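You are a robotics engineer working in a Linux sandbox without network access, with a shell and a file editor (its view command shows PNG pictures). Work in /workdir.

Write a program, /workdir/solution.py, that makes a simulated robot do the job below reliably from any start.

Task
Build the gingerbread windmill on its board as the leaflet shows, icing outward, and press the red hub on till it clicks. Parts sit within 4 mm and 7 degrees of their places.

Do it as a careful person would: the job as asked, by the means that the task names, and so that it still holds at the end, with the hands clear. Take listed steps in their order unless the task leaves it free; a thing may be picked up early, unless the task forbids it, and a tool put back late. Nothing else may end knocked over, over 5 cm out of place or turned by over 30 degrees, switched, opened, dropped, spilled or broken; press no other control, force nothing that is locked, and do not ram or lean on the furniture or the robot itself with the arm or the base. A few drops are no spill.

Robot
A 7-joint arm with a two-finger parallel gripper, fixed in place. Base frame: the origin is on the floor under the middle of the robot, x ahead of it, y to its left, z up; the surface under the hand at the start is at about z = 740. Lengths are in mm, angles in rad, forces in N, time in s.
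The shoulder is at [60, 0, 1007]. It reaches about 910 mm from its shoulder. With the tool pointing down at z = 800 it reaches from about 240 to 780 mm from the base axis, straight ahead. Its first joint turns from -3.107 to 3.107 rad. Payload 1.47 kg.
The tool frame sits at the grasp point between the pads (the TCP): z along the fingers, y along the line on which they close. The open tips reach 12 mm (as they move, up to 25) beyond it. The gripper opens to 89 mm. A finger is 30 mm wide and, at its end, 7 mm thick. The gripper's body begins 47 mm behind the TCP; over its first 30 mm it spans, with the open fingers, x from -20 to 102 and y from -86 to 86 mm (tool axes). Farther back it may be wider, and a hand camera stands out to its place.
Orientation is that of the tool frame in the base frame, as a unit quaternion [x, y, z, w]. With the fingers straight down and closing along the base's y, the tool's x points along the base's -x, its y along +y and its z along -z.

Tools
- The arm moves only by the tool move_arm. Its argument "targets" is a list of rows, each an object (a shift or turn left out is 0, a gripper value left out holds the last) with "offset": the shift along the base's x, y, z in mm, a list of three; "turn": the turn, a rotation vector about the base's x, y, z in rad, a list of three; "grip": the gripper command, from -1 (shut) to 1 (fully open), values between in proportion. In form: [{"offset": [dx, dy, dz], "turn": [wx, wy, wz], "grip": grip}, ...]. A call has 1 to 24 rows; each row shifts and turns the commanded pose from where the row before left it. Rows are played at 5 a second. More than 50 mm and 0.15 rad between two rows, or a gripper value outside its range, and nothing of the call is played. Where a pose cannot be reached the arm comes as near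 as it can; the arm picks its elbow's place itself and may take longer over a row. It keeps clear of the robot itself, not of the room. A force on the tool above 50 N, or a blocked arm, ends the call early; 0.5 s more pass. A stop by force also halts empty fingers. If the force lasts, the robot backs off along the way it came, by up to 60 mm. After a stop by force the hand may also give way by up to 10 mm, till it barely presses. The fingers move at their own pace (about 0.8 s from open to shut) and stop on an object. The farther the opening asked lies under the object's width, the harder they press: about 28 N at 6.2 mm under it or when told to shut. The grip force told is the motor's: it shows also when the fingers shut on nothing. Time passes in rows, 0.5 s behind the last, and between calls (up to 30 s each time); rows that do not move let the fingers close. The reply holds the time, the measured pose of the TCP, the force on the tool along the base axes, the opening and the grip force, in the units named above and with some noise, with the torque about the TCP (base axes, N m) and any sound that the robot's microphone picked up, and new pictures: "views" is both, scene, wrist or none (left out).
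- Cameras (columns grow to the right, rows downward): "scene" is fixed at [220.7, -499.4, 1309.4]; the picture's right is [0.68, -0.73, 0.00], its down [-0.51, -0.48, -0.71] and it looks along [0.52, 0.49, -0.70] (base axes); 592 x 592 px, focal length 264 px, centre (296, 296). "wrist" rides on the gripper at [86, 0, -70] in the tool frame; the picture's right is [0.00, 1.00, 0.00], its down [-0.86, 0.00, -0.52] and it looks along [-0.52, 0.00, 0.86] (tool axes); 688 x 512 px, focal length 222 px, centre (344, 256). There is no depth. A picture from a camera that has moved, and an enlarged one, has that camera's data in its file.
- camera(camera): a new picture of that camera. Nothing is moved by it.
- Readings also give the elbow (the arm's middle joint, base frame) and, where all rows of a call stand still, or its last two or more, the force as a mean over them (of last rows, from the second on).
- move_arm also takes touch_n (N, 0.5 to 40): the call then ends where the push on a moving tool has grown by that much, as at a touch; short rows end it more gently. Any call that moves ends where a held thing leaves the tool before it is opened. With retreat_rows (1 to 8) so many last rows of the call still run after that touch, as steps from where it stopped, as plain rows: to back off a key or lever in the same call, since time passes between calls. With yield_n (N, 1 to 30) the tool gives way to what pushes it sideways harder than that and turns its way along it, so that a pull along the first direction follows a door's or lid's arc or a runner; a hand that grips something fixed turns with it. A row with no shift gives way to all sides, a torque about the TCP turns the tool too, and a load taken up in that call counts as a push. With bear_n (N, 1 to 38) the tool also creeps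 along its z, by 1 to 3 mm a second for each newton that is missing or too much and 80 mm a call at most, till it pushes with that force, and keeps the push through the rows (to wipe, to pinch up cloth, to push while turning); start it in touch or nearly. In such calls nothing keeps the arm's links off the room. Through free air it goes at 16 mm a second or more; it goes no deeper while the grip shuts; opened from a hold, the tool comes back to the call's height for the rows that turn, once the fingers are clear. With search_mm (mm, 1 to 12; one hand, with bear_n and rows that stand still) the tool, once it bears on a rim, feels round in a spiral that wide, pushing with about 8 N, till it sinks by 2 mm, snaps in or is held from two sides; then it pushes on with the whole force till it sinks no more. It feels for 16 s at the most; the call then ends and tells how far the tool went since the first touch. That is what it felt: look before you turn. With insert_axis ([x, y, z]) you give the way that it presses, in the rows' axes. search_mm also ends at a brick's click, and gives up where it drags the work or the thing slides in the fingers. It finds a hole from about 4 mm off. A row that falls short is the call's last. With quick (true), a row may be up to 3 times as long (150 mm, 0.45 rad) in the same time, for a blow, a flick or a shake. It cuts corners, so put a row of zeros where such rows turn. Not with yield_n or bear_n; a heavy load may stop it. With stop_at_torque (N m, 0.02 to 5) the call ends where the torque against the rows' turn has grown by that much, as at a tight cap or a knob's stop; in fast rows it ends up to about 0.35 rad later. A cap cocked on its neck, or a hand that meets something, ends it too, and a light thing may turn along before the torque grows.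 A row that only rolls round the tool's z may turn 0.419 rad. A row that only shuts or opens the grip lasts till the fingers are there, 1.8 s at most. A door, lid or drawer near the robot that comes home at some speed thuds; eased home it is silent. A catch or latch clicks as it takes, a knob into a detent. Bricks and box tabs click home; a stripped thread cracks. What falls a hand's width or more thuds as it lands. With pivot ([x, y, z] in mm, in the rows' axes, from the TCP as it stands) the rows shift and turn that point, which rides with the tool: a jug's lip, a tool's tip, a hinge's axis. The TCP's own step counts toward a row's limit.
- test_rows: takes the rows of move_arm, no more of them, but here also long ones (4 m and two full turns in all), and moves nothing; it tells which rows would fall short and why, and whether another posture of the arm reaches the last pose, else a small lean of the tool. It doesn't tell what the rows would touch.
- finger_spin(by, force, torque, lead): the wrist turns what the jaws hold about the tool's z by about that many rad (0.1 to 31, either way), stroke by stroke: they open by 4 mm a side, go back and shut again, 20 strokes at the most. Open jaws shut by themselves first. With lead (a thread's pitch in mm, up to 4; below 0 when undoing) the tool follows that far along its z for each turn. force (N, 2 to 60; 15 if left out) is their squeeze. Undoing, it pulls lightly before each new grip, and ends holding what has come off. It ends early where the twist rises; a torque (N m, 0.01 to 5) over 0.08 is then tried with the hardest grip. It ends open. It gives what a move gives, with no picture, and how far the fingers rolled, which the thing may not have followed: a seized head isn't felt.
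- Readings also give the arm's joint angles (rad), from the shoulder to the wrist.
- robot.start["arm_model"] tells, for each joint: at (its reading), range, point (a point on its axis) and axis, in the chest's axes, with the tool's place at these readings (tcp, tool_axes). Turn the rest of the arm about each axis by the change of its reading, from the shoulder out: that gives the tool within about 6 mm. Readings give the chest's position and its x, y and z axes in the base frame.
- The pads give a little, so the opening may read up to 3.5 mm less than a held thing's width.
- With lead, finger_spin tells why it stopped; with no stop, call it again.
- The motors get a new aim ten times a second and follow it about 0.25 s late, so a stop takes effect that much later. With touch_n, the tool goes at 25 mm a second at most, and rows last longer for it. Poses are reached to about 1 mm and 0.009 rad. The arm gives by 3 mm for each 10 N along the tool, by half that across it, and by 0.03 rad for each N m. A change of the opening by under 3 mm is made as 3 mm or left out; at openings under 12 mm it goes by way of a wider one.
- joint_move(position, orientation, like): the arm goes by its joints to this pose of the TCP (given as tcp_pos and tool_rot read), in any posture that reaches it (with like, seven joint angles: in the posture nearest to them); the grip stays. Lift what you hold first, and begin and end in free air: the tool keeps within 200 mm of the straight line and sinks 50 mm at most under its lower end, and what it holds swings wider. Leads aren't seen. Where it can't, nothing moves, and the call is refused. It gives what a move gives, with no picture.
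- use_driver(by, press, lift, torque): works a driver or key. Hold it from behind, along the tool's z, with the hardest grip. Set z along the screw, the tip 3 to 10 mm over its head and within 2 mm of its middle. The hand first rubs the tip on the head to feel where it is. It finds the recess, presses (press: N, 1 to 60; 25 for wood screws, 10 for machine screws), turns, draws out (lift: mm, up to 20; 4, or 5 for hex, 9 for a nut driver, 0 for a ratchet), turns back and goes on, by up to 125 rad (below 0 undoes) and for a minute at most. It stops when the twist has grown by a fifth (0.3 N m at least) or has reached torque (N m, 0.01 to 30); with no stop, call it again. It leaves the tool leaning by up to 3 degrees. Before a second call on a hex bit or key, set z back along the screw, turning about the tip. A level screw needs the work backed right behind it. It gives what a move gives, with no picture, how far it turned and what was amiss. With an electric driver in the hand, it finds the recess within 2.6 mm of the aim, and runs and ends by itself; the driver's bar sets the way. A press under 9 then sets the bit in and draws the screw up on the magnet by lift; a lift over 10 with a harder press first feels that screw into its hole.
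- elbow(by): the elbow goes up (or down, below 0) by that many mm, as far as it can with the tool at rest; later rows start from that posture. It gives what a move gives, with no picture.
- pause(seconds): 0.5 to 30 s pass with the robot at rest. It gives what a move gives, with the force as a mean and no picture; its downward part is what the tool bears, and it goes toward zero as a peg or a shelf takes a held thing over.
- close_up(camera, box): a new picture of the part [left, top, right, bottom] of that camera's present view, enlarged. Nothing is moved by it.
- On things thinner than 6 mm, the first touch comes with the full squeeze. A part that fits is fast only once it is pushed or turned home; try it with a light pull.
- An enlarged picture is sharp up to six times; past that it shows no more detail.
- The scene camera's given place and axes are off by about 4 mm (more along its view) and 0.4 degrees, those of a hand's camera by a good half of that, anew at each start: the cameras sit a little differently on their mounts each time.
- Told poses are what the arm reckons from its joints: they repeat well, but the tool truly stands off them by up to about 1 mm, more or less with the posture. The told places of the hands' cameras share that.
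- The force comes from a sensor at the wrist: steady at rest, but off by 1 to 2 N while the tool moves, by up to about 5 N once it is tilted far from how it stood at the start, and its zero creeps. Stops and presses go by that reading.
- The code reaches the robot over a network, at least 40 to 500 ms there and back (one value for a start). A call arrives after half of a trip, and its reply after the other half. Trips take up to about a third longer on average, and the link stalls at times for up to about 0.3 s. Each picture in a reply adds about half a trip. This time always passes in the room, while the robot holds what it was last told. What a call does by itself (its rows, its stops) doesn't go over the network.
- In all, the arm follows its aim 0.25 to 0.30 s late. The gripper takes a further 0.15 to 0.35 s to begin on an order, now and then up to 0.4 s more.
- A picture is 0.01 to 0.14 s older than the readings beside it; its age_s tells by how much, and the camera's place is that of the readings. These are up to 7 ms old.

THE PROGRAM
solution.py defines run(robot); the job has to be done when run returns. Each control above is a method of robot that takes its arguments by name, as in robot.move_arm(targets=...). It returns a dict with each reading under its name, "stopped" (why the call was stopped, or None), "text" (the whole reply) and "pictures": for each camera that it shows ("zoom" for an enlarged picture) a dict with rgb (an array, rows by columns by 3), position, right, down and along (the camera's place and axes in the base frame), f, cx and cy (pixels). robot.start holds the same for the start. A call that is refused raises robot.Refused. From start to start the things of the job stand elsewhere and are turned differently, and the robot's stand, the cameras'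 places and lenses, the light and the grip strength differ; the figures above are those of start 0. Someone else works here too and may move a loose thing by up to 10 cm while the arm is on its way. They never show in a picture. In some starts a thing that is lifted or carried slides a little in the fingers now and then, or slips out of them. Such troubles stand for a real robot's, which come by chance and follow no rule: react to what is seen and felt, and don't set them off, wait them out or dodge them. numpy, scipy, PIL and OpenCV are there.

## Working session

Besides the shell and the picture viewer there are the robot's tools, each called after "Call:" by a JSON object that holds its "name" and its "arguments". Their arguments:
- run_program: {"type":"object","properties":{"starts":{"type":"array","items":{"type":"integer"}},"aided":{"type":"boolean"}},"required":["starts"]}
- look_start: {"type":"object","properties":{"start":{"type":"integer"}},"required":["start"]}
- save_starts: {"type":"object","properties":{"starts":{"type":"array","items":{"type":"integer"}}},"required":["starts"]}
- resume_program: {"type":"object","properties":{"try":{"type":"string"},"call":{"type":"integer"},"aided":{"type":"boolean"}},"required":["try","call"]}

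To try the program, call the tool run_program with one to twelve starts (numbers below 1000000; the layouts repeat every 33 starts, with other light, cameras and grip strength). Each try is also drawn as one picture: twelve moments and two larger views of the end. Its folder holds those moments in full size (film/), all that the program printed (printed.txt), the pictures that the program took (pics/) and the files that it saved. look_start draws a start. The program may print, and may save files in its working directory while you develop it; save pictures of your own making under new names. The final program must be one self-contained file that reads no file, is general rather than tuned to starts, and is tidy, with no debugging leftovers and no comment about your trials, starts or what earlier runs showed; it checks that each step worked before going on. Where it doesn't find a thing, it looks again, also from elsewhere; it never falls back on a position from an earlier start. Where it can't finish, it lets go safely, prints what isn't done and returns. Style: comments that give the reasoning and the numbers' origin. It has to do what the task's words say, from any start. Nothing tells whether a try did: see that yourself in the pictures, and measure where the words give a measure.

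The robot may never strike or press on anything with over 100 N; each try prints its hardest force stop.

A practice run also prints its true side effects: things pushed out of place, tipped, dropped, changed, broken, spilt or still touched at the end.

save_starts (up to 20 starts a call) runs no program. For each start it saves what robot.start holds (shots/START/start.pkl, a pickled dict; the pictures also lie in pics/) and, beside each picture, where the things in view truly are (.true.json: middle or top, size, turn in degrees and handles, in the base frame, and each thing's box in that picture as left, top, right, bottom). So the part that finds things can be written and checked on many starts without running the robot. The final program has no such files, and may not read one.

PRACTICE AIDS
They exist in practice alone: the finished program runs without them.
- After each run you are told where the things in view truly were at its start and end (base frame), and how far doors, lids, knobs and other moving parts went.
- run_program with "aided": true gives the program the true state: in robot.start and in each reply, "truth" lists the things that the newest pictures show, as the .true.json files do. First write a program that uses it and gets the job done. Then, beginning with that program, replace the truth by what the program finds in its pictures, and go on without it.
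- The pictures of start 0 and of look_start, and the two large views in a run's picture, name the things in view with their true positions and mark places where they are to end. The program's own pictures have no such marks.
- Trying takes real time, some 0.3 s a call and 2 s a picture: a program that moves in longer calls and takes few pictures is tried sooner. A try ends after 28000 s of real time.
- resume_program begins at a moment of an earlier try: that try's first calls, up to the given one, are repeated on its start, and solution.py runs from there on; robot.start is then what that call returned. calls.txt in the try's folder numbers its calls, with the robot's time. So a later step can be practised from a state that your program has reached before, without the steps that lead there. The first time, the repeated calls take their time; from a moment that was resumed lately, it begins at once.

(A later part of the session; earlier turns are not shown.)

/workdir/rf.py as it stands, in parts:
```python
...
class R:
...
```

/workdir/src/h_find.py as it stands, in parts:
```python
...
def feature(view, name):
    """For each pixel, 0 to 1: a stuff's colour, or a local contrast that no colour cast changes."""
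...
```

View /workdir/m2.png

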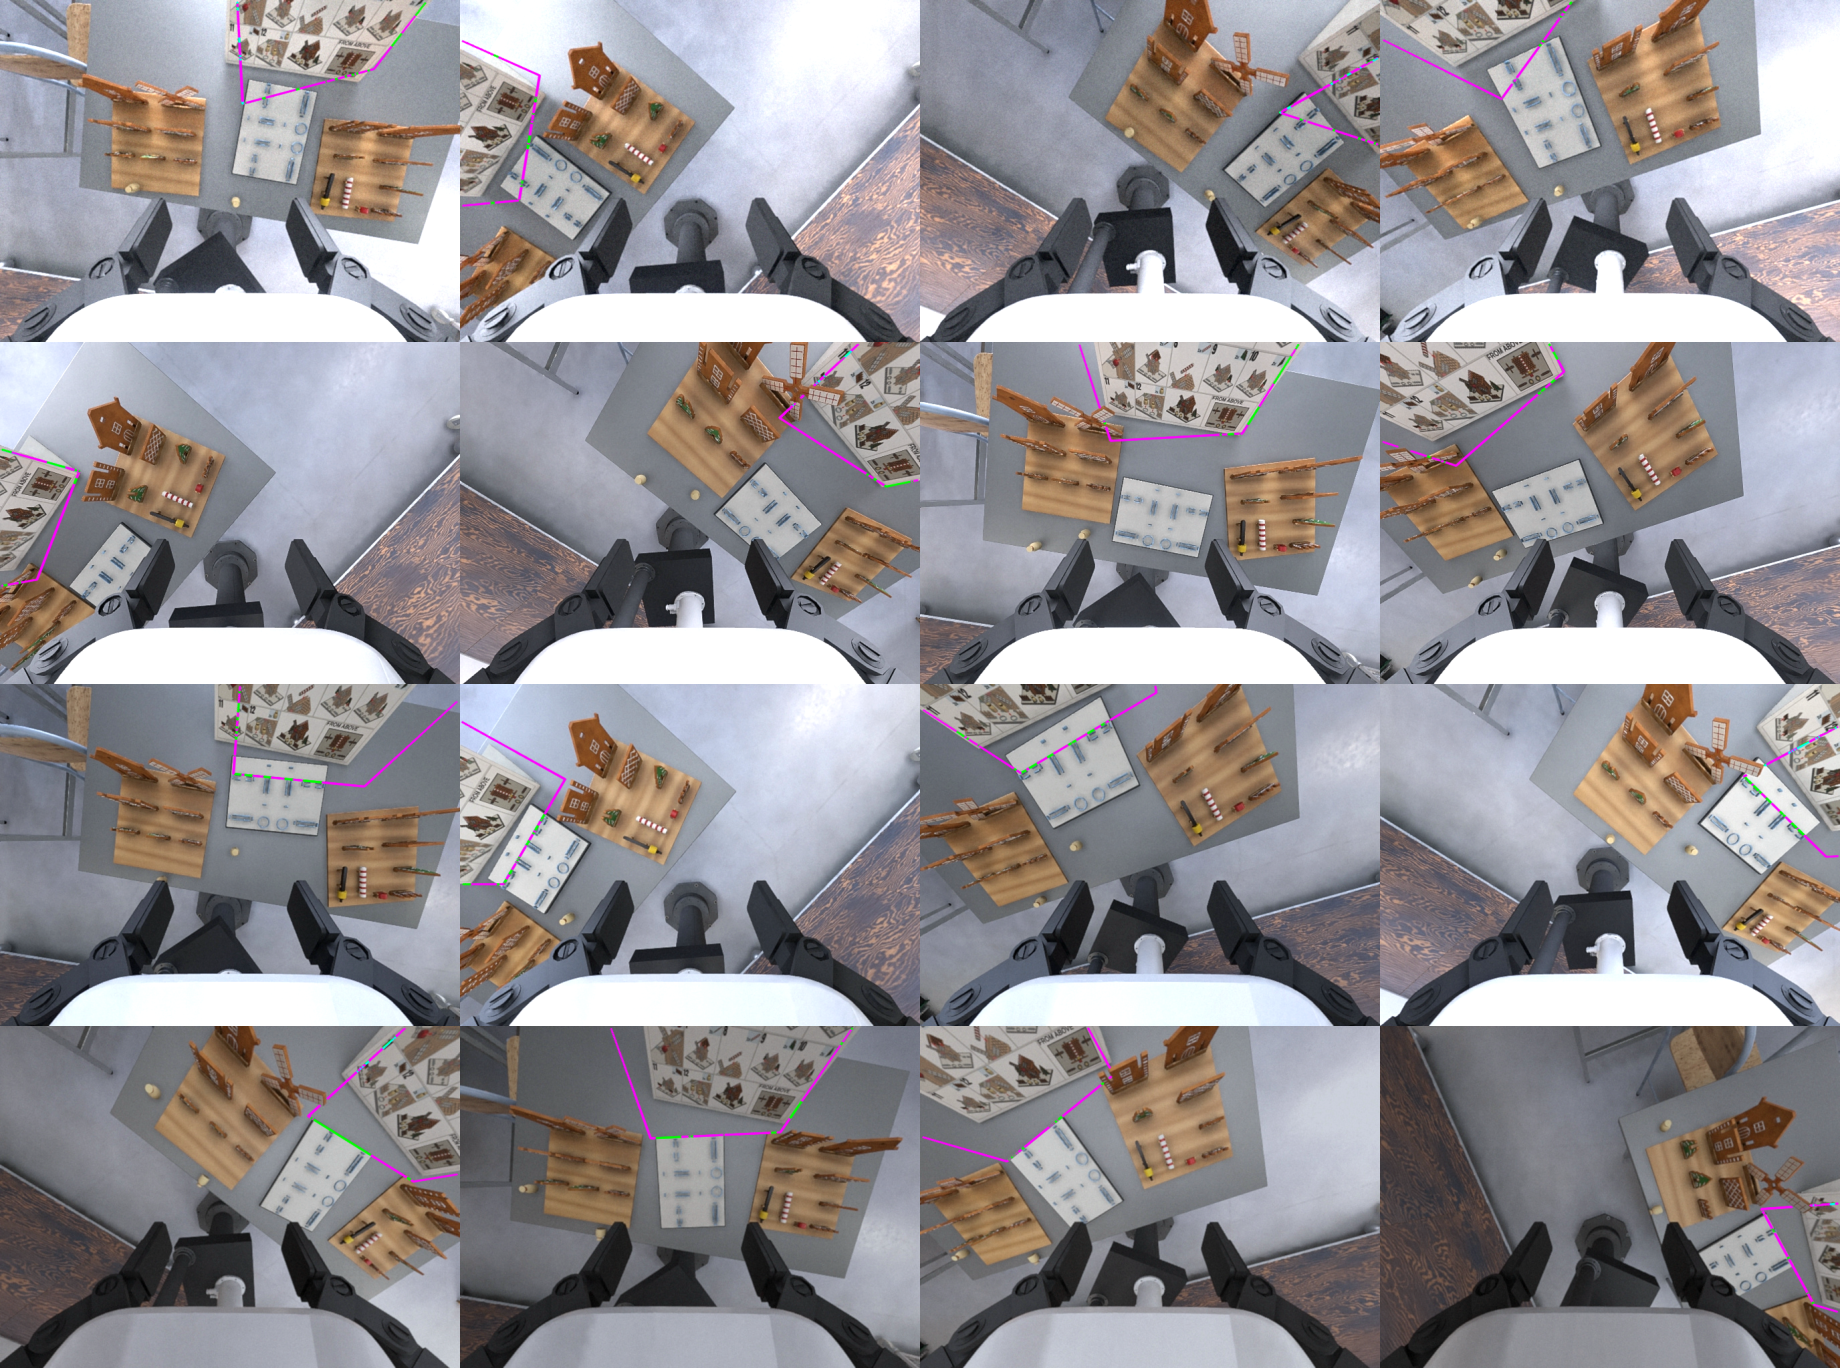

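```bash
cd /workdir && cat > t29.py <<'EOF'
from t23 import *
from PIL import Image
rows=[]
for d in sys.argv[1:]:
    d='runs/'+d; r=None
    for f in sorted(glob.glob(d+'/fit*.pkl'))[:30]:
        x=R(f)
        if x.seen[0].name=='tray' and len(x.views)>=3: r=x
    ims=[]
    for v in r.views[1:3]:
        L=np.log(cv2.GaussianBlur(v.rgb,(0,0),1)+6)
        ims+=[np.clip(v.rgb,0,255),np.dstack([feature(v,'print'),feature(v,'paper'),np.clip((L[...,0]-L[...,2])*4+.3,0,1)])*255]
    rows.append(np.hstack([cv2.resize(i.astype(np.uint8),(460,342),interpolation=cv2.INTER_AREA) for i in ims]))
Image.fromarray(np.vstack(rows)).save('m2.png')
EOF
python3 t29.py 036_start35 036_start41 036_start58 035_start9
```

```text
(no output)
```

View /workdir/m2.png

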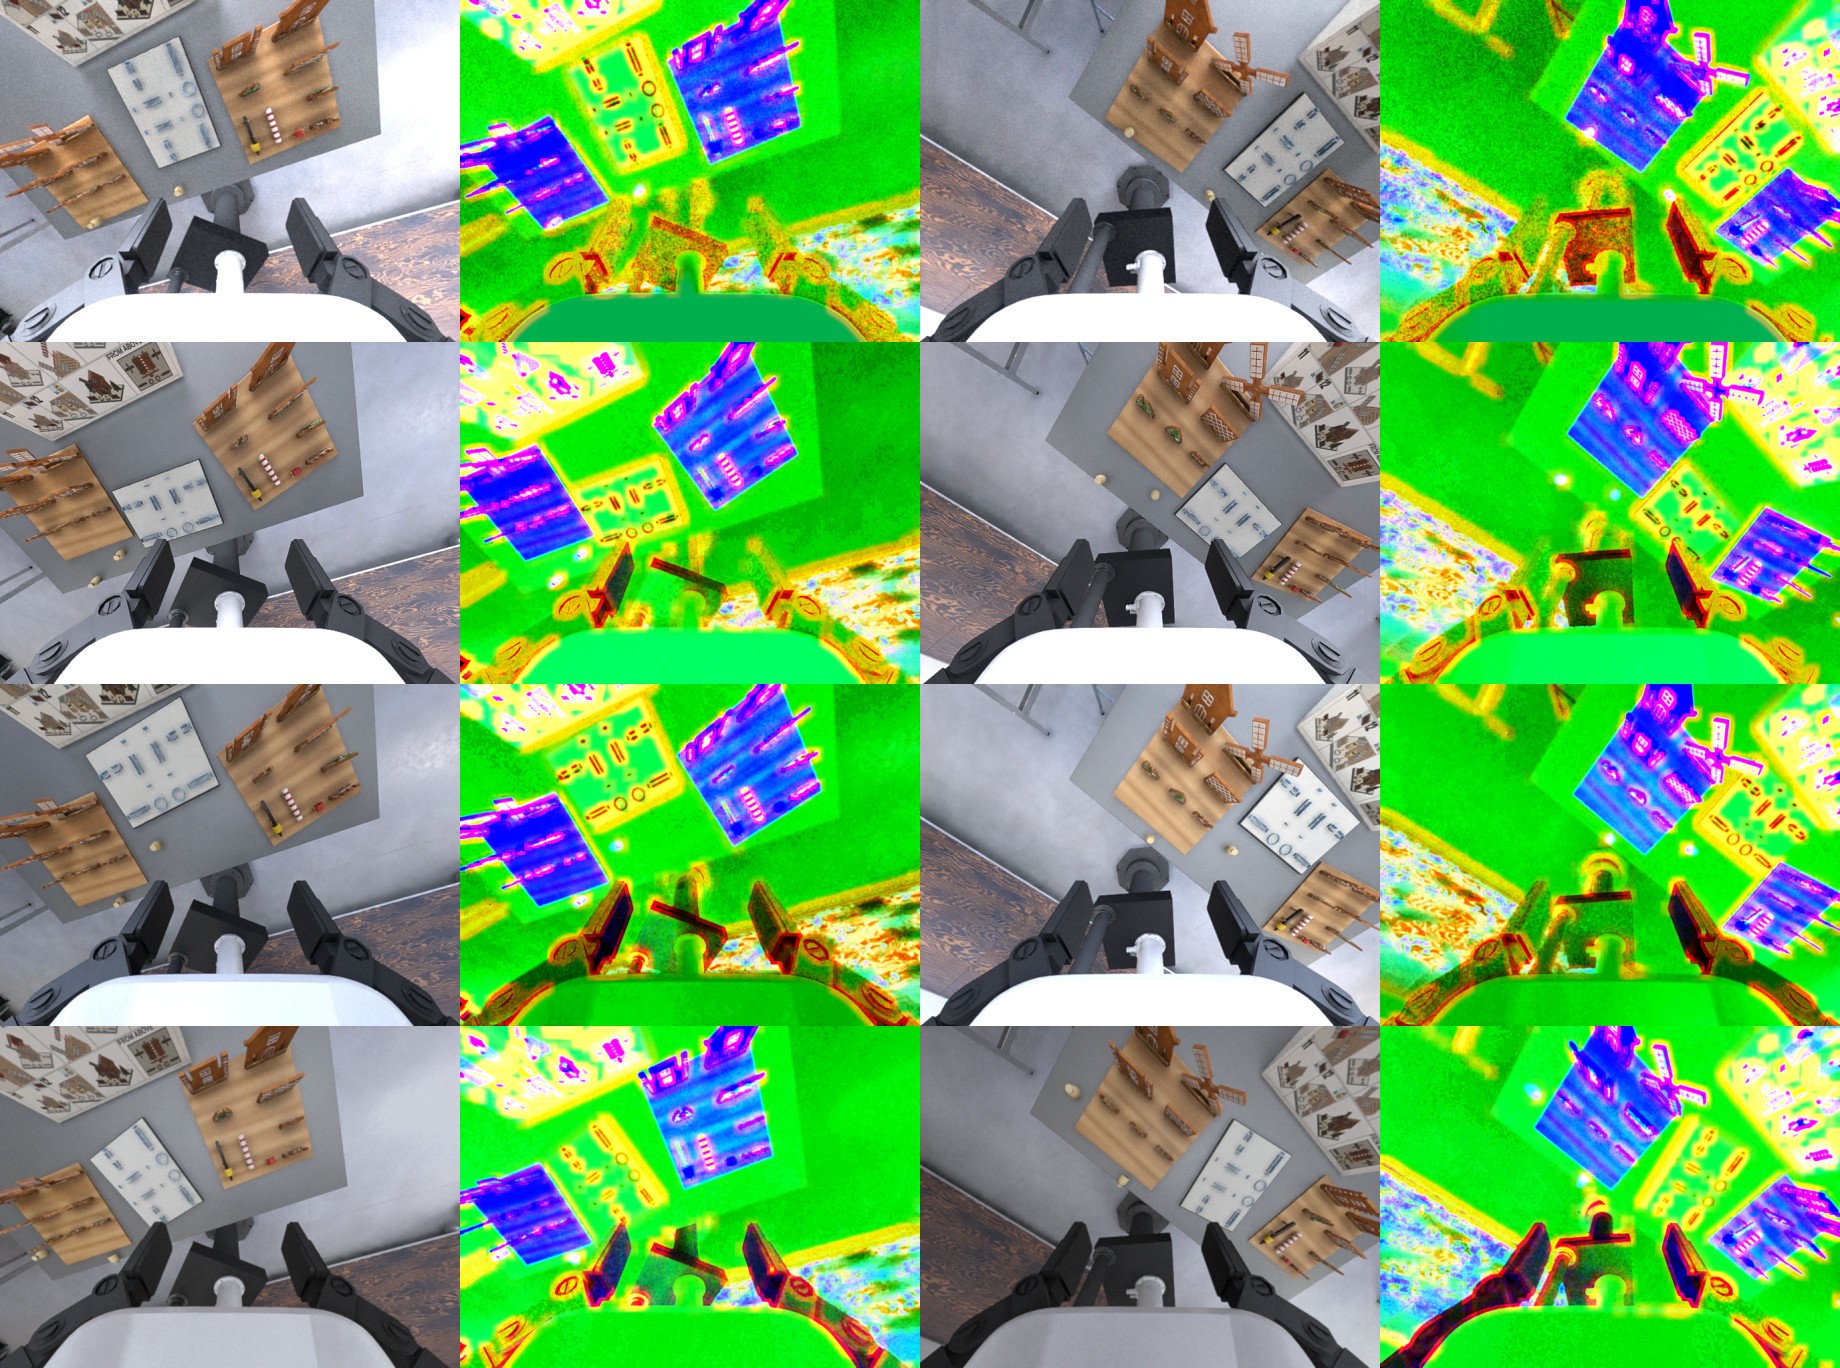

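```bash
cd /workdir && ls && wc -l src/*.py
```

```text
a.txt
b.txt
cal0.pkl
dev2.py
devh.py
diag.txt
e1.py
ed.py
fake.py
leaflets.pkl
lib.py
m.png
m2.png
mk.py
mk2.py
mont.py
o_034_start11_27.jpg
o_035_start20_23.jpg
o_035_start9_26.jpg
old
pics
rf.py
runs
s1.py
s2.py
s3.py
s4.py
s5.py
s6.py
s7.py
s7_.py
shots
sm.py
solution.py
src
src_v4
src_v6
st.py
start0
t1.py
t10.py
t11.py
t12.py
t13.py
t14.py
t15.py
t16.py
t17.py
t18.py
t19.py
t2.py
t20.py
t21.py
t22.py
t23.py
t24.py
t25.py
t26.py
t27.py
t28.py
t29.py
t3.py
t4.py
t5.py
t6.py
t7.py
t8.py
t9.py
t9a.txt
tl.py
v
vis.py
    84 src/a_math.py
    90 src/b_solid.py
    20 src/c_tint.py
   300 src/d_vision.py
   193 src/e_kit.py
   144 src/f_arm.py
   278 src/g_rig.py
   220 src/h_find.py
   193 src/i_grasp.py
   242 src/j_survey.py
    84 src/k_seats.py
   528 src/l_job.py
    20 src/m_run.py
  2396 total
```

```bash
cd /workdir && cat src/h_find.py src/j_survey.py && cat t28.py
```

```text
# ------------------------------------------------------------ finding things

def shades(view):
    """For each pixel, the number of its cell in a table of tints and brightness."""
    red, green, blue = np.log(cv2.GaussianBlur(view.rgb, (0, 0), 0.7) + 6).transpose(2, 0, 1)
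    cells = (red - green + 1) / 0.06, (green - blue + 0.5) / 0.06, (red - 2.7) / 0.2
    return np.ravel_multi_index(np.int32(cells), SHADES, "clip")


def learn_wood(views, things):
    """Biscuits cast their colour on the wood near them, so a camera learns in this light which shades are whose."""
    counts = np.full((2, np.prod(SHADES)), 1e-6)
    for view in views:
        stuffs, cells = view.render(things + view.robot)[2], shades(view)
        for count, name in zip(counts, ("bread", "wood")):
            within = cv2.erode(np.uint8(stuffs == STUFFS.index(name)), np.ones((3, 3), np.uint8)) > 0
            count += np.bincount(cells[within], minlength=len(count))
    bread, wood = (gaussian_filter((count / count.sum()).reshape(SHADES), 0.7).ravel() for count in counts)
    views[0].mount.not_wood = np.float32((bread + 1e-4) / (bread + wood + 1e-4))


def feature(view, name):
    """For each pixel, 0 to 1: a stuff's colour, or a local contrast that no colour cast changes."""
    logs = np.log(cv2.GaussianBlur(view.rgb, (0, 0), 0.7) + 6)
    light, patch = logs.mean(-1), np.ones((11, 11), np.uint8)
    if name == "bluish":
        blue = logs[..., 2] - logs[..., 0]
        return np.clip((cv2.morphologyEx(blue, cv2.MORPH_TOPHAT, patch) - 0.05) / 0.15, 0, 1) * (
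            blue > np.median(blue))
    dark = np.clip((cv2.morphologyEx(light, cv2.MORPH_BLACKHAT, patch) - 0.05) / 0.3, 0, 1)
    if name == "dark":
        return dark
    if name == "print":
        paper = likeness(cv2.dilate(view.rgb, patch), STUFFS.index("paper"))
        return paper * np.minimum(8 * cv2.blur(dark, (21, 21)), 1)
    alike = likeness(cv2.GaussianBlur(view.rgb, (0, 0), 0.7), STUFFS.index(name))
    if name == "sack":      # marzipan is yellower (0.15 on this scale) than the trays' wood (0.07)
        return alike * np.clip((logs @ np.float32([-1, 2, -1]) - 0.08) / 0.05, 0, 1)
    return alike * view.mount.not_wood[shades(view)] if name == "bread" else alike


class Chart:
    """What some views show, laid onto level planes, but for what known bodies hide."""

    def __init__(self, views, known, centre, reach, cell):
        self.views, self.cell = views, cell
        steps = np.arange(-reach, reach + 1, cell)
        self.grid = np.stack(np.meshgrid(centre[0] + steps, centre[1] + steps, [0.0]), -1)[:, :, 0]
        self.clear = [np.float32(view.render(known(view))[1] < 0) for view in views]
        self.features, self.layers = {}, {}

    def layer(self, name, z):
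        if name not in self.features:
            self.features[name] = [np.float32(feature(view, name)) for view in self.views]
        if (name, z) not in self.layers:
            total, weight = 0, 0
            for view, image, clear in zip(self.views, self.features[name], self.clear):
                pixels, depth = view.project(self.grid + EZ * z)
                blur = max(0.5, 0.5 * self.cell * view.f / np.median(np.abs(depth)))
                both = view.sample(cv2.GaussianBlur(np.dstack([image * clear, clear]), (0, 0), blur), pixels)
                both *= view.inside(pixels, depth)[..., None]
                total, weight = total + both[..., 0], weight + both[..., 1]
            self.layers[name, z] = np.float32(total / np.maximum(weight, 0.5))
        return self.layers[name, z]

    def search(self, marks, floor, turns, count=1, apart=60):
        """The level poses on a floor at which marks (feature, points, weight) fit best, with their scores."""
        size = int(max(np.linalg.norm(points[:, :2], axis=1).max() for _, points, _ in marks) / self.cell) + 2
        best, best_yaw = np.full((2,) + self.grid.shape[:2], -np.inf)
        for yaw in np.arange(turns) * 2 * np.pi / turns:
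            kernels = collections.defaultdict(lambda: np.zeros((2 * size + 1,) * 2, np.float32))
            for name, points, weight in marks:
                x, y, z = np.round(apply(pose(turn=EZ * yaw), points) / self.cell / (1, 1, 3)).astype(int).T
                for height in np.unique(z):
                    here = z == height
                    np.add.at(kernels[name, floor + 3 * self.cell * height], (y[here] + size, x[here] + size),
                              weight / len(points))
            score = sum(cv2.filter2D(self.layer(*key), -1, kernel, borderType=cv2.BORDER_CONSTANT)
                        for key, kernel in kernels.items())
            best_yaw[score > best] = yaw
            best = np.maximum(best, score)
        found = []
        for _ in range(count):
            at = np.unravel_index(best.argmax(), best.shape)
            found.append((best[at], pose(self.grid[at] + EZ * floor, EZ * best_yaw[at])))
            best[np.linalg.norm(self.grid - self.grid[at], axis=-1) < apart] = -np.inf
        return found


def patch(x, y, z=0, step=8):
    """Points all over a level rectangle."""
    return np.array(list(itertools.product(*(np.linspace(a, b, 1 + int((b - a) / step)) for a, b in (x, y)), [z])))


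def rim(x, y, z=0):
    """Points round a level rectangle of these half sizes."""
    return np.vstack([patch((-x, x), (s * y, s * y), z, 4) for s in (1, -1)]
                     + [patch((s * x, s * x), (-y, y), z, 4) for s in (1, -1)])


def board_marks():
    """Blue rails on blank icing, inside a dark rim."""
    rails = SOLIDS["board"].cloud[SOLIDS["board"].cloud[:, 2] > 4][::4]
    icing = patch((-135, 135), (-95, 95))
    blank = icing[cKDTree(rails).query(icing)[0] > 14]
    return [("bluish", rails, 1), ("bluish", blank, -1), ("dark", rim(149, 109), 0.7), ("dark", blank, -0.7)]


def rack_pose(packing, kind):
    height, pitch = RESTING.get(kind, (0, 0))
    return pose((*packing[kind], height), EX * pitch)


def tray_marks(packing):
    """Wood with the biscuits standing on it, and no wood round it."""
    biscuits = np.vstack([apply(rack_pose(packing, kind), SOLIDS[kind].cloud[::12])
                          for kind in ("wall", "gable", "roof")])
    biscuits = biscuits[biscuits[:, 2] < 80]
    other_way = biscuits * (-1, -1, 1)
    return [("wood", patch((-135, 135), (-146, 146), step=15), 1), ("wood", rim(160, 171), -1),
            ("bread", biscuits, 1), ("bread", other_way, -0.5)]


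def leaflet_marks():
    """The lower part of a printed sheet, with bare table before it and beside it."""
    sheet = patch((-195, 195), (10, 100), step=15)
    sheet[:, 2] = sheet[:, 1] * 257 / 140
    beside = np.vstack([patch((s * 235, s * 235), (0, 50)) for s in (1, -1)])
    beside[:, 2] = beside[:, 1] * 257 / 140
    return [("print", sheet, 1), ("print", patch((-195, 195), (-45, -25), step=15), -0.7), ("print", beside, -0.3)]


# The colours that give a part away. Icing is left out: the table and the board look the same.
COLOURS = dict(fork=("green", "bread"), point=("green", "bread"), sail=("bread", "red"), axle=("yellow", "black"),
               hub=("red",), stick=("red",), sack=("sack",))


class Hull:
    """Where in space the views agree on a part's colours, as far as the known things do not account for them."""

    def __init__(self, views, known, kind, centre, reach, height, cell):
        self.solid, self.cell, self.flat, self.maps = SOLIDS[kind], cell, kind in GROOVES, []
        low, size = np.r_[centre[:2] - reach, TABLE], (2 * reach, 2 * reach, height)
        grid = np.stack(np.meshgrid(*(np.arange(a, a + b, cell) for a, b in zip(low, size)), indexing="ij"), -1)
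        colours, self.grid = COLOURS.get(kind, ("bread",)), grid.reshape(len(grid), -1, 3)
        for view in views:
            near, _, stuffs = view.render(known(view))
            scale = view.f / np.linalg.norm(view.camera()[:3, 3] - np.r_[centre[:2], TABLE])
            # Stripes of icing, up to 10 mm wide, count as the part; a known thing of its colour tells nothing.
            alike = np.float32(np.max([feature(view, name) for name in colours], 0))
            alike = cv2.morphologyEx(alike, cv2.MORPH_CLOSE, np.ones((int(np.clip(5 * scale, 1, 8)) * 2 + 1,) * 2, np.uint8))
            taken = cv2.dilate(np.uint8(np.isin(stuffs, [STUFFS.index(name) for name in colours])), np.ones((5, 5), np.uint8))
            self.maps.append((view, near, cv2.GaussianBlur((2 - taken) * alike - 1, (0, 0), max(0.5, 0.2 * cell * scale))))
        body = self.solid.cloud - self.solid.middle
        self.tree = cKDTree(body)
        self.body = body[np.unique(np.round(body / (np.ptp(body, axis=0).max() / 14)), axis=0, return_index=True)[1]]

    @staticmethod
    def evidence(view, near, image, points):
        """What a view says (-1 to 1) of the part being at these points: nothing if they are hidden."""
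        pixels, depth = view.project(points)
        inside = view.inside(pixels, depth)
        seen = inside & ((depth - 6) * view.sample(near, pixels) < 1)
        return seen * view.sample(image, pixels) - 0.25 * ~inside

    def rate(self, turns, middles):
        """How much of the colour poses explain, in whole faces of the part. A biscuit seen edge-on explains little."""
        points, total = self.body @ turns.transpose(0, 2, 1) + middles[:, None], 0
        for view, *maps in self.maps:
            facing = np.abs(np.sum(unit(view.camera()[:3, 3] - middles) * turns[:, :, 1], 1))
            total = total + self.evidence(view, *maps, points).mean(1) * (0.15 + facing if self.flat else 1)
        return total - np.maximum(TABLE - points[..., 2].min(1), 0) / 20

    def search(self, count, apart, chains=50):
        """The best poses, unlike each other. Random ones go through the likeliest cells; the best of them climb on."""
        random = np.random.default_rng(0)
        evidence = sum(self.evidence(*entry, self.grid) for entry in self.maps)
        seeds = self.grid.reshape(-1, 3)[np.argsort(-evidence.ravel())[:int(2e5 / self.cell ** 3)]]
        turns = Rotation.from_quat(random.normal(size=(8000, 4))).as_matrix()
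        middles = random.choice(seeds, 8000) - np.einsum("kij,kj->ki", turns, random.choice(self.body, 8000))
        best = np.argsort(-self.rate(turns, middles))[:chains]
        for step in np.geomspace(1, 0.08, 36):
            jolt = random.normal(size=(chains, 30, 6)) * random.random((chains, 30, 1)) * step * spread(12, 25)
            jolt[:, 0] = 0
            jolt[:, 1:5, 4] = random.uniform(-np.pi, np.pi, (chains, 4))      # spins in a biscuit's plane
            turns = np.repeat(turns[best], 30, 0) @ Rotation.from_rotvec(jolt.reshape(-1, 6)[:, 3:]).as_matrix()
            middles = np.repeat(middles[best], 30, 0) + jolt.reshape(-1, 6)[:, :3]
            score = self.rate(turns, middles)
            best = score.reshape(chains, 30).argmax(1) + 30 * np.arange(chains)
        found = []
        for k in sorted(best, key=lambda k: -score[k]):
            place = frame(middles[k], turns[k][:, 0], turns[k][:, 2])
            if score[k] > 0.1 and all(self.tree.query(apply(inv(T) @ place, self.body))[0].max() > apart for T in found):
                found.append(place)
        return [place @ pose(-self.solid.middle) for place in found[:count]]

    def forget(self, place):
        """Strike out the colour that a part in this pose accounts for."""
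        for view, _, image in self.maps:
            covered = cv2.dilate(np.uint8(view.render([Body("part", self.solid, place)])[1] == 0), np.ones((7, 7), np.uint8))
            np.minimum(image, 0, image, where=covered > 0)

    def backs(self, place):
        """The same for one pose of the part; about 0 where it would only hide in a known thing."""
        return self.rate(place[None, :3, :3], apply(place, self.solid.middle)[None])[0]


def look_alikes(kind, place):
    """Poses that fill much the same space. Icing is too thin to tell in a hull, and small round parts too plump."""
    solid = SOLIDS[kind]
    middle = apply(place, solid.middle)
    if kind in ("sack", "hub"):
        axes = [EZ, -EZ] + [level(angle * DEG) for angle in range(0, 360, 30)]
        upright = pose(turn=EX * np.pi / 2) if kind == "hub" else np.eye(4)
        return [frame(middle, np.cross(axis, (1, 2, 3)), axis) @ upright @ pose(-solid.middle) for axis in axes]
    angles = dict(wall=(0, 90, 180, 270), roof=(0,), fence=(0, 180), axle=(0, 30, 60)).get(kind, (0,))
    flips = (0, 180) if kind in ("wall", "gable", "roof") else (0,)
    return [place @ pose(solid.middle, EY * angle * DEG) @ pose(turn=EZ * flip * DEG) @ pose(-solid.middle)
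            for angle in angles for flip in flips]

# -------------------------------------------------------- surveying the table

BOARD_TOP, TRAY_TOP = TABLE + 14, TABLE + 8
# Bearings (degrees) and distance from the shoulder of the spots from which the whole table is looked over.
SWEEPS = ((-35, 25, 85), 400), ((115, 55, -5, -65), 480), ((-50, 10, 70), 300)
PLAIN = 0.7         # a wrong pose explains no more than some 0.6 of a part's contour


class Survey:
    """Finds the board, the trays with their parts, the leaflet and the sacks, and finds things again."""

    def __init__(self, rig):
        self.rig = rig
        self.board, self.trays, self.parts = Body("board", SOLIDS["board"], np.eye(4)), [], []
        self.astray = set()     # the parts that no rack or seat holds in a known pose

    def begin(self):
        rig, views = self.rig, []
        rig.jaws(89)
        rig.glide((shifted(rig.tool, EZ * max(1, TABLE + 370 - rig.tool[2, 3])), 45))
        for sweep in SWEEPS:
            views += self.sweep(*sweep)
            rig.things, self.trays = [self.board], []
            if self.find_board(views, rig.arm.shoulder, 900) and self.find_trays(views) and self.find_leaflet(views):
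                break
        if not self.trays:
            raise Trouble("the board and the two trays were not found")
        for spot in self.likely_spots("sack", views, 2):
            self.add(Body("sack", SOLIDS["sack"], pose((*spot[:2], TABLE))))
        self.calibrate(views)

    def add(self, part):
        self.parts.append(part)
        self.rig.things.append(part)
        return part

    def riders(self, base):
        """A tray or the board, and all that stands on it."""
        return [thing for thing in self.rig.things if thing.rides_on(base)]

    # Looking

    def sweep(self, bearings, radius):
        """Look down from 500 mm, which is above all that stands on the table."""
        rig, views = self.rig, []
        for bearing in bearings:
            spot = rig.arm.shoulder * (1, 1, 0) + level(bearing * DEG) * radius + EZ * TABLE
            if rig.visit([rig.aimed(spot, 0, -slope, 500) for slope in (6, 12, 18, 24)]):
                views.append(rig.picture())
        return views

    def look_round(self, spot, size, sides=((0, 22), (0, 0), (0, -22))):
        """Pictures of all within `size` of a spot, from some sides (slope and bank) and by the scene camera."""
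        rig, views = self.rig, []
        area = spot + size * np.array(list(itertools.product((-1, 1), (-1, 1), (-0.2, 0.7))))
        for slope, bank in sides:
            if rig.visit([rig.aimed(spot, 0, slope + lean, distance, bank)
                          for distance in size + np.array([130, 230, 330]) for lean in (0, -15, 15, -30, 30, 42)], 50):
                if not rig.held and rig.opening < 80:       # open fingers hide less
                    rig.jaws(89)
                views.append(rig.picture(area))
        return views + [rig.picture(area, rig.scene)]

    def balance(self, views):
        """The board's icing tells the colour of the light; the tints are given for icing at a grey of 185."""
        icing = np.vstack([view.rgb[view.render([self.board] + view.robot)[2] == STUFFS.index("icing")] for view in views])
        if len(icing) > 500:
            cast = np.float32(np.median(icing, 0) / 185)
            views[0].mount.white = views[0].mount.white * cast
            for view in views:
                view.rgb /= cast

    # The large things

    def find_board(self, views, centre, reach):
        rig, board, riders = self.rig, self.board, self.riders(self.board)
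        chart = Chart(views, lambda view: [t for t in rig.hiding(view) if t not in riders], centre, reach, 6)
        built = [("bread", apply(t.place, t.solid.cloud[::12]), 0.2) for t in riders if t.name in ("wall", "gable")]
        for _, board.place in chart.search(board_marks() + built, BOARD_TOP, 120, 2):
            if not self.trays:
                self.balance(views)
            if rig.fit(views, riders, {board: spread((5, 5, 1), (0, 0, 2))}).support[board] > 0.4:
                return True
        return False

    def board_stays(self, view):
        """Whether a picture shows the board where it was, if it shows enough of it."""
        before = self.board.place
        fit = self.rig.fit([view], self.riders(self.board), {self.board: spread((3, 3, 1), (0, 0, 1))})
        (shift, turn), self.board.place = gap(before, self.board.place), before
        return fit.length[self.board] < 300 or (fit.support[self.board] > 0.4 and shift < 5 and turn < 2 * DEG)

    def follow_board(self):
        """Find the board again, with all that stands on it; someone may have moved it by up to 100 mm."""
        before = self.board.place
        if not self.find_board(self.look_round(before[:3, 3], 270), before[:3, 3], 330):
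            self.board.place = before
            raise Trouble("the board was not found again")

    def find_trays(self, views):
        """The two trays look much alike, so they are told apart as a pair."""
        rig = self.rig
        chart = Chart(views, rig.hiding, self.board.at()[:3, 3], 750, 8)
        found = [chart.search(tray_marks(packing), TRAY_TOP, 72, 2, 250) for packing in PACKING]
        pair = max((p for p in itertools.product(*found) if gap(p[0][1], p[1][1])[0] > 250),
                   key=lambda p: p[0][0] + p[1][0])
        if min(score for score, _ in pair) < 0.9:
            return False
        self.trays, self.parts = [Body("tray", solid, place) for solid, (_, place) in zip(TRAYS, pair)], []
        rig.things += self.trays
        for tray, packing in zip(self.trays, PACKING):
            for kind in packing:
                self.add(Body(kind, SOLIDS[kind], rack_pose(packing, kind), tray))
        self.fit_trays(views, spread((6, 6, 1), (0, 0, 2.5)))
        return True

    def fit_trays(self, views, doubt):
        for tray in self.trays:
            self.rig.fit(views, self.riders(tray), {tray: doubt})

    def find_leaflet(self, views):
        """The leaflet stands near the board, and in the arm's way."""
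        rig, found = self.rig, []
        chart = Chart(views, rig.hiding, self.board.at()[:3, 3], 750, 8)
        for score, place in chart.search(leaflet_marks(), TRAY_TOP, 72, 3, 150):
            if gap(place, self.board.at())[0] < 450:
                leaflet = Body("leaflet", LEAFLET, place)
                fit = rig.fit(views, [leaflet], {leaflet: spread((15, 10, 1), (0, 0, 3))})
                if fit.support[leaflet] > 0.45:
                    found.append((score + fit.support[leaflet] * min(1, fit.length[leaflet] / 400), leaflet))
        if found:
            rig.things.append(max(found, key=lambda f: f[0])[1])
        return bool(found)

    def calibrate(self, overview):
        """The cameras' true places: the bare board must lie still when the wrist camera sees it from all sides,
        and the scene camera must see the board and the trays where that one does."""
        rig, board = self.rig, self.board
        for _ in range(3):
            views, sides, middle = [], [], board.at()[:3, 3]
            for turn, slope, bank in ((0, 15, 0), (0, -15, 35), (90, -31, 0), (180, -31, 0), (-90, -31, 0), (0, -15, -35)):
                if rig.visit([rig.aimed(middle, turn + aside, slope + lean, distance, bank)
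                              for distance in (220, 280) for aside, lean in ((0, 0), (30, 0), (-30, 0), (0, 15), (0, -15))]):
                    if len(views) in (1, 3):
                        sides += [rig.picture(apply(t.at(), t.solid.corners), rig.scene) for t in [board] + self.trays]
                    views.append(rig.picture())
            before = board.place
            rig.fit(views, [board], {board: spread((4, 4, 1.5), (0.1, 0.1, 1)), rig.wrist: spread(2.5, 0.25)}, passes=4)
            if len(views) > 3 and all(self.board_stays(view) for view in views):
                self.balance(sides)
                self.fit_trays(overview, spread((3, 3, 0.5), (0, 0, 1)))
                known = [board] + [thing for tray in self.trays for thing in self.riders(tray)]
                if rig.fit(sides, known, {rig.scene: spread((4, 4, 6), 0.4)}).support[board] > 0.4:
                    learn_wood(overview + views, rig.things)
                    learn_wood(sides, rig.things)
                    return
            rig.wrist.place, board.place = MOUNT, before
            self.follow_board()
        raise Trouble("the board was not seen well enough to set up the cameras")

    # Loose parts

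    def base_under(self, point):
        """The tray or the board that lies under a point; None for the bare table."""
        return next((base for base in self.trays + [self.board]
                     if np.all(np.abs(apply(inv(base.at()), point)[:2]) < base.solid.high[:2] + 3)), None)

    def likely_spots(self, kind, views, count, but=None):
        """Where on the whole table a part of this kind may be."""
        hull = Hull(views, lambda view: [t for t in self.rig.hiding(view) if t is not but], kind,
                    self.board.at()[:3, 3], 750, 54, 6)
        spots = []
        while len(spots) < count and (places := hull.search(1, 0)):
            spots.append(apply(places[0], hull.solid.middle))
            hull.forget(places[0])
        return spots

    def turn_hole(self, hub, views):
        """The hub's outline is the same from either end, but its hole is a third darker than the face round it.

        Turns the hub's model the way that the pictures show, and tells whether that was needed.
        """
        ring = np.array([level(angle * DEG)[[0, 2, 1]] for angle in range(0, 360, 30)])
        other_end, votes = pose(-16 * EY, EZ * np.pi), 0
        for view, (end, sign) in itertools.product(views, ((np.eye(4), 1), (other_end, -1))):
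            at = hub.at(view.tool) @ end
            facing = unit(view.camera()[:3, 3] - at[:3, 3]) @ at[:3, 1]
            pixels, depth = view.project(apply(at, np.array([2.5 * ring, 8 * ring])))
            near = view.render([thing for thing in self.rig.hiding(view) if thing is not hub])[0]
            if facing > 0.3 and np.mean(view.inside(pixels, depth) & (view.sample(near, pixels) * depth < 1)) > 0.75:
                hole, face = np.median(view.sample(view.rgb, pixels).sum(-1), 1)
                votes += sign * facing * np.clip(0.85 - hole / face, -0.15, 0.15)
        if votes < -0.03:
            hub.place = hub.place @ other_end
        return votes < -0.03

    def best_pose(self, part, views, spot, guesses):
        """Give a part the pose round a spot that explains most of its contour. Tells how much; 0 if there is none."""
        rig, found, before = self.rig, [], part.place
        for reach in (120, 240):
            hull = Hull(views, lambda view: [t for t in rig.hiding(view) if t is not part], part.name, spot, reach, 200, 4)
            batches = [look_alikes(part.name, place) for place in hull.search(4, 25 if part.name in AXES else 9)]
            for batch in batches[:1] + [guesses] * (reach < 240) + batches[1:]:
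                for part.place in batch:
                    if rig.fit(views, [part], {part: spread(4, 8)}).support[part] > 0.3:
                        fit = rig.fit(views, [part], {part: spread(2, 4)})
                        if fit.shows(part) and fit.length[part] > 60 and hull.backs(part.place) > 0.1:
                            found.append((fit.merit(part), fit.support[part], part.place))
                if any(support > PLAIN for _, support, _ in found):
                    break
            if found:
                break
        _, support, part.place = max(found, key=lambda f: f[0], default=(0, 0, before))
        return support

    def make_out(self, part, spot, guesses=()):
        """Look for a part round a spot; where it does not show plainly, again from nearer and from other sides."""
        views = self.look_round(np.r_[spot[:2], TRAY_TOP], 150)
        support = self.best_pose(part, views, spot, guesses)
        if 0 < support <= PLAIN:
            spot = apply(part.place, part.solid.middle)
            views += self.look_round(spot, 40 + np.ptp(part.solid.corners, axis=0).max() / 2, ((10, 38), (-35, 0), (10, -38)))
            support = self.best_pose(part, views, spot, [part.place])
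        if support and part.name == "hub":
            self.turn_hole(part, views)
        return support > 0

    def locate(self, part, spot, guesses=()):
        """Find a loose part: near a spot first, then all over the table."""
        part.place, part.parent = part.at(), None
        views, sweeps, spots = [], list(SWEEPS), [spot]
        while not any(self.make_out(part, spot, guesses) for spot in spots):
            if not sweeps:
                raise Trouble(f"a {part.name} was not found")
            views += self.sweep(*sweeps.pop(0))
            spots, guesses = self.likely_spots(part.name, views, 2, part), ()
        part.place = righted(part.name, part.place, self.rig.inward(part.place))
        self.astray.add(part)
        part.parent = self.base_under(apply(part.place, part.solid.middle))
        if part.parent:
            part.place = inv(part.parent.at()) @ part.place
from t23 import *
from PIL import Image
rows=[]; L=pickle.load(open('leaflets.pkl','rb'))
for d in sys.argv[1:]:
    i=int(d.split('start')[1])%33; d='runs/'+d; r=None
    for f in sorted(glob.glob(d+'/fit*.pkl'))[:30]:
        x=R(f)
        if x.seen[0].name=='tray' and len(x.views)>=3: r=x
    things=[t for t in r.things if t.name!='leaflet']; hid=lambda v:things+v.robot; B=r.by['board'].at()
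    chart=Chart(r.views,hid,B[:3,3],750,8); print(d,len(r.views),'known',i in L and (L[i][:2,3].round(),round(heading(L[i][:3,0])/DEG)))
    best=None
    for score,place in chart.search(leaflet_marks(),TRAY_TOP,72,3,150):
        lf=Body('leaflet',LEAFLET,place); f=Fit(r.views,[lf],{lf:spread((15,10,1),(0,0,3))},hid)
        print('  %.2f'%score,place[:2,3].round(),round(heading(place[:3,0])/DEG),'gap %.0f'%gap(place,B)[0],'->',lf.place[:2,3].round(),'sup %.2f/%d c%.2f'%(f.support[lf],f.length[lf],f.cover[lf]))
        best=best or f
    ks=np.argsort([-sum(len(p.edge) for p in best.probes if p.view is v) for v in r.views])[:4]
    rows.append(np.hstack([cv2.resize(overlay(best,k,1),(460,342),interpolation=cv2.INTER_AREA) for k in ks]))
w=max(r.shape[1] for r in rows)
Image.fromarray(np.vstack([np.pad(r,((0,0),(0,w-r.shape[1]),(0,0))) for r in rows])).save('m2.png')
```

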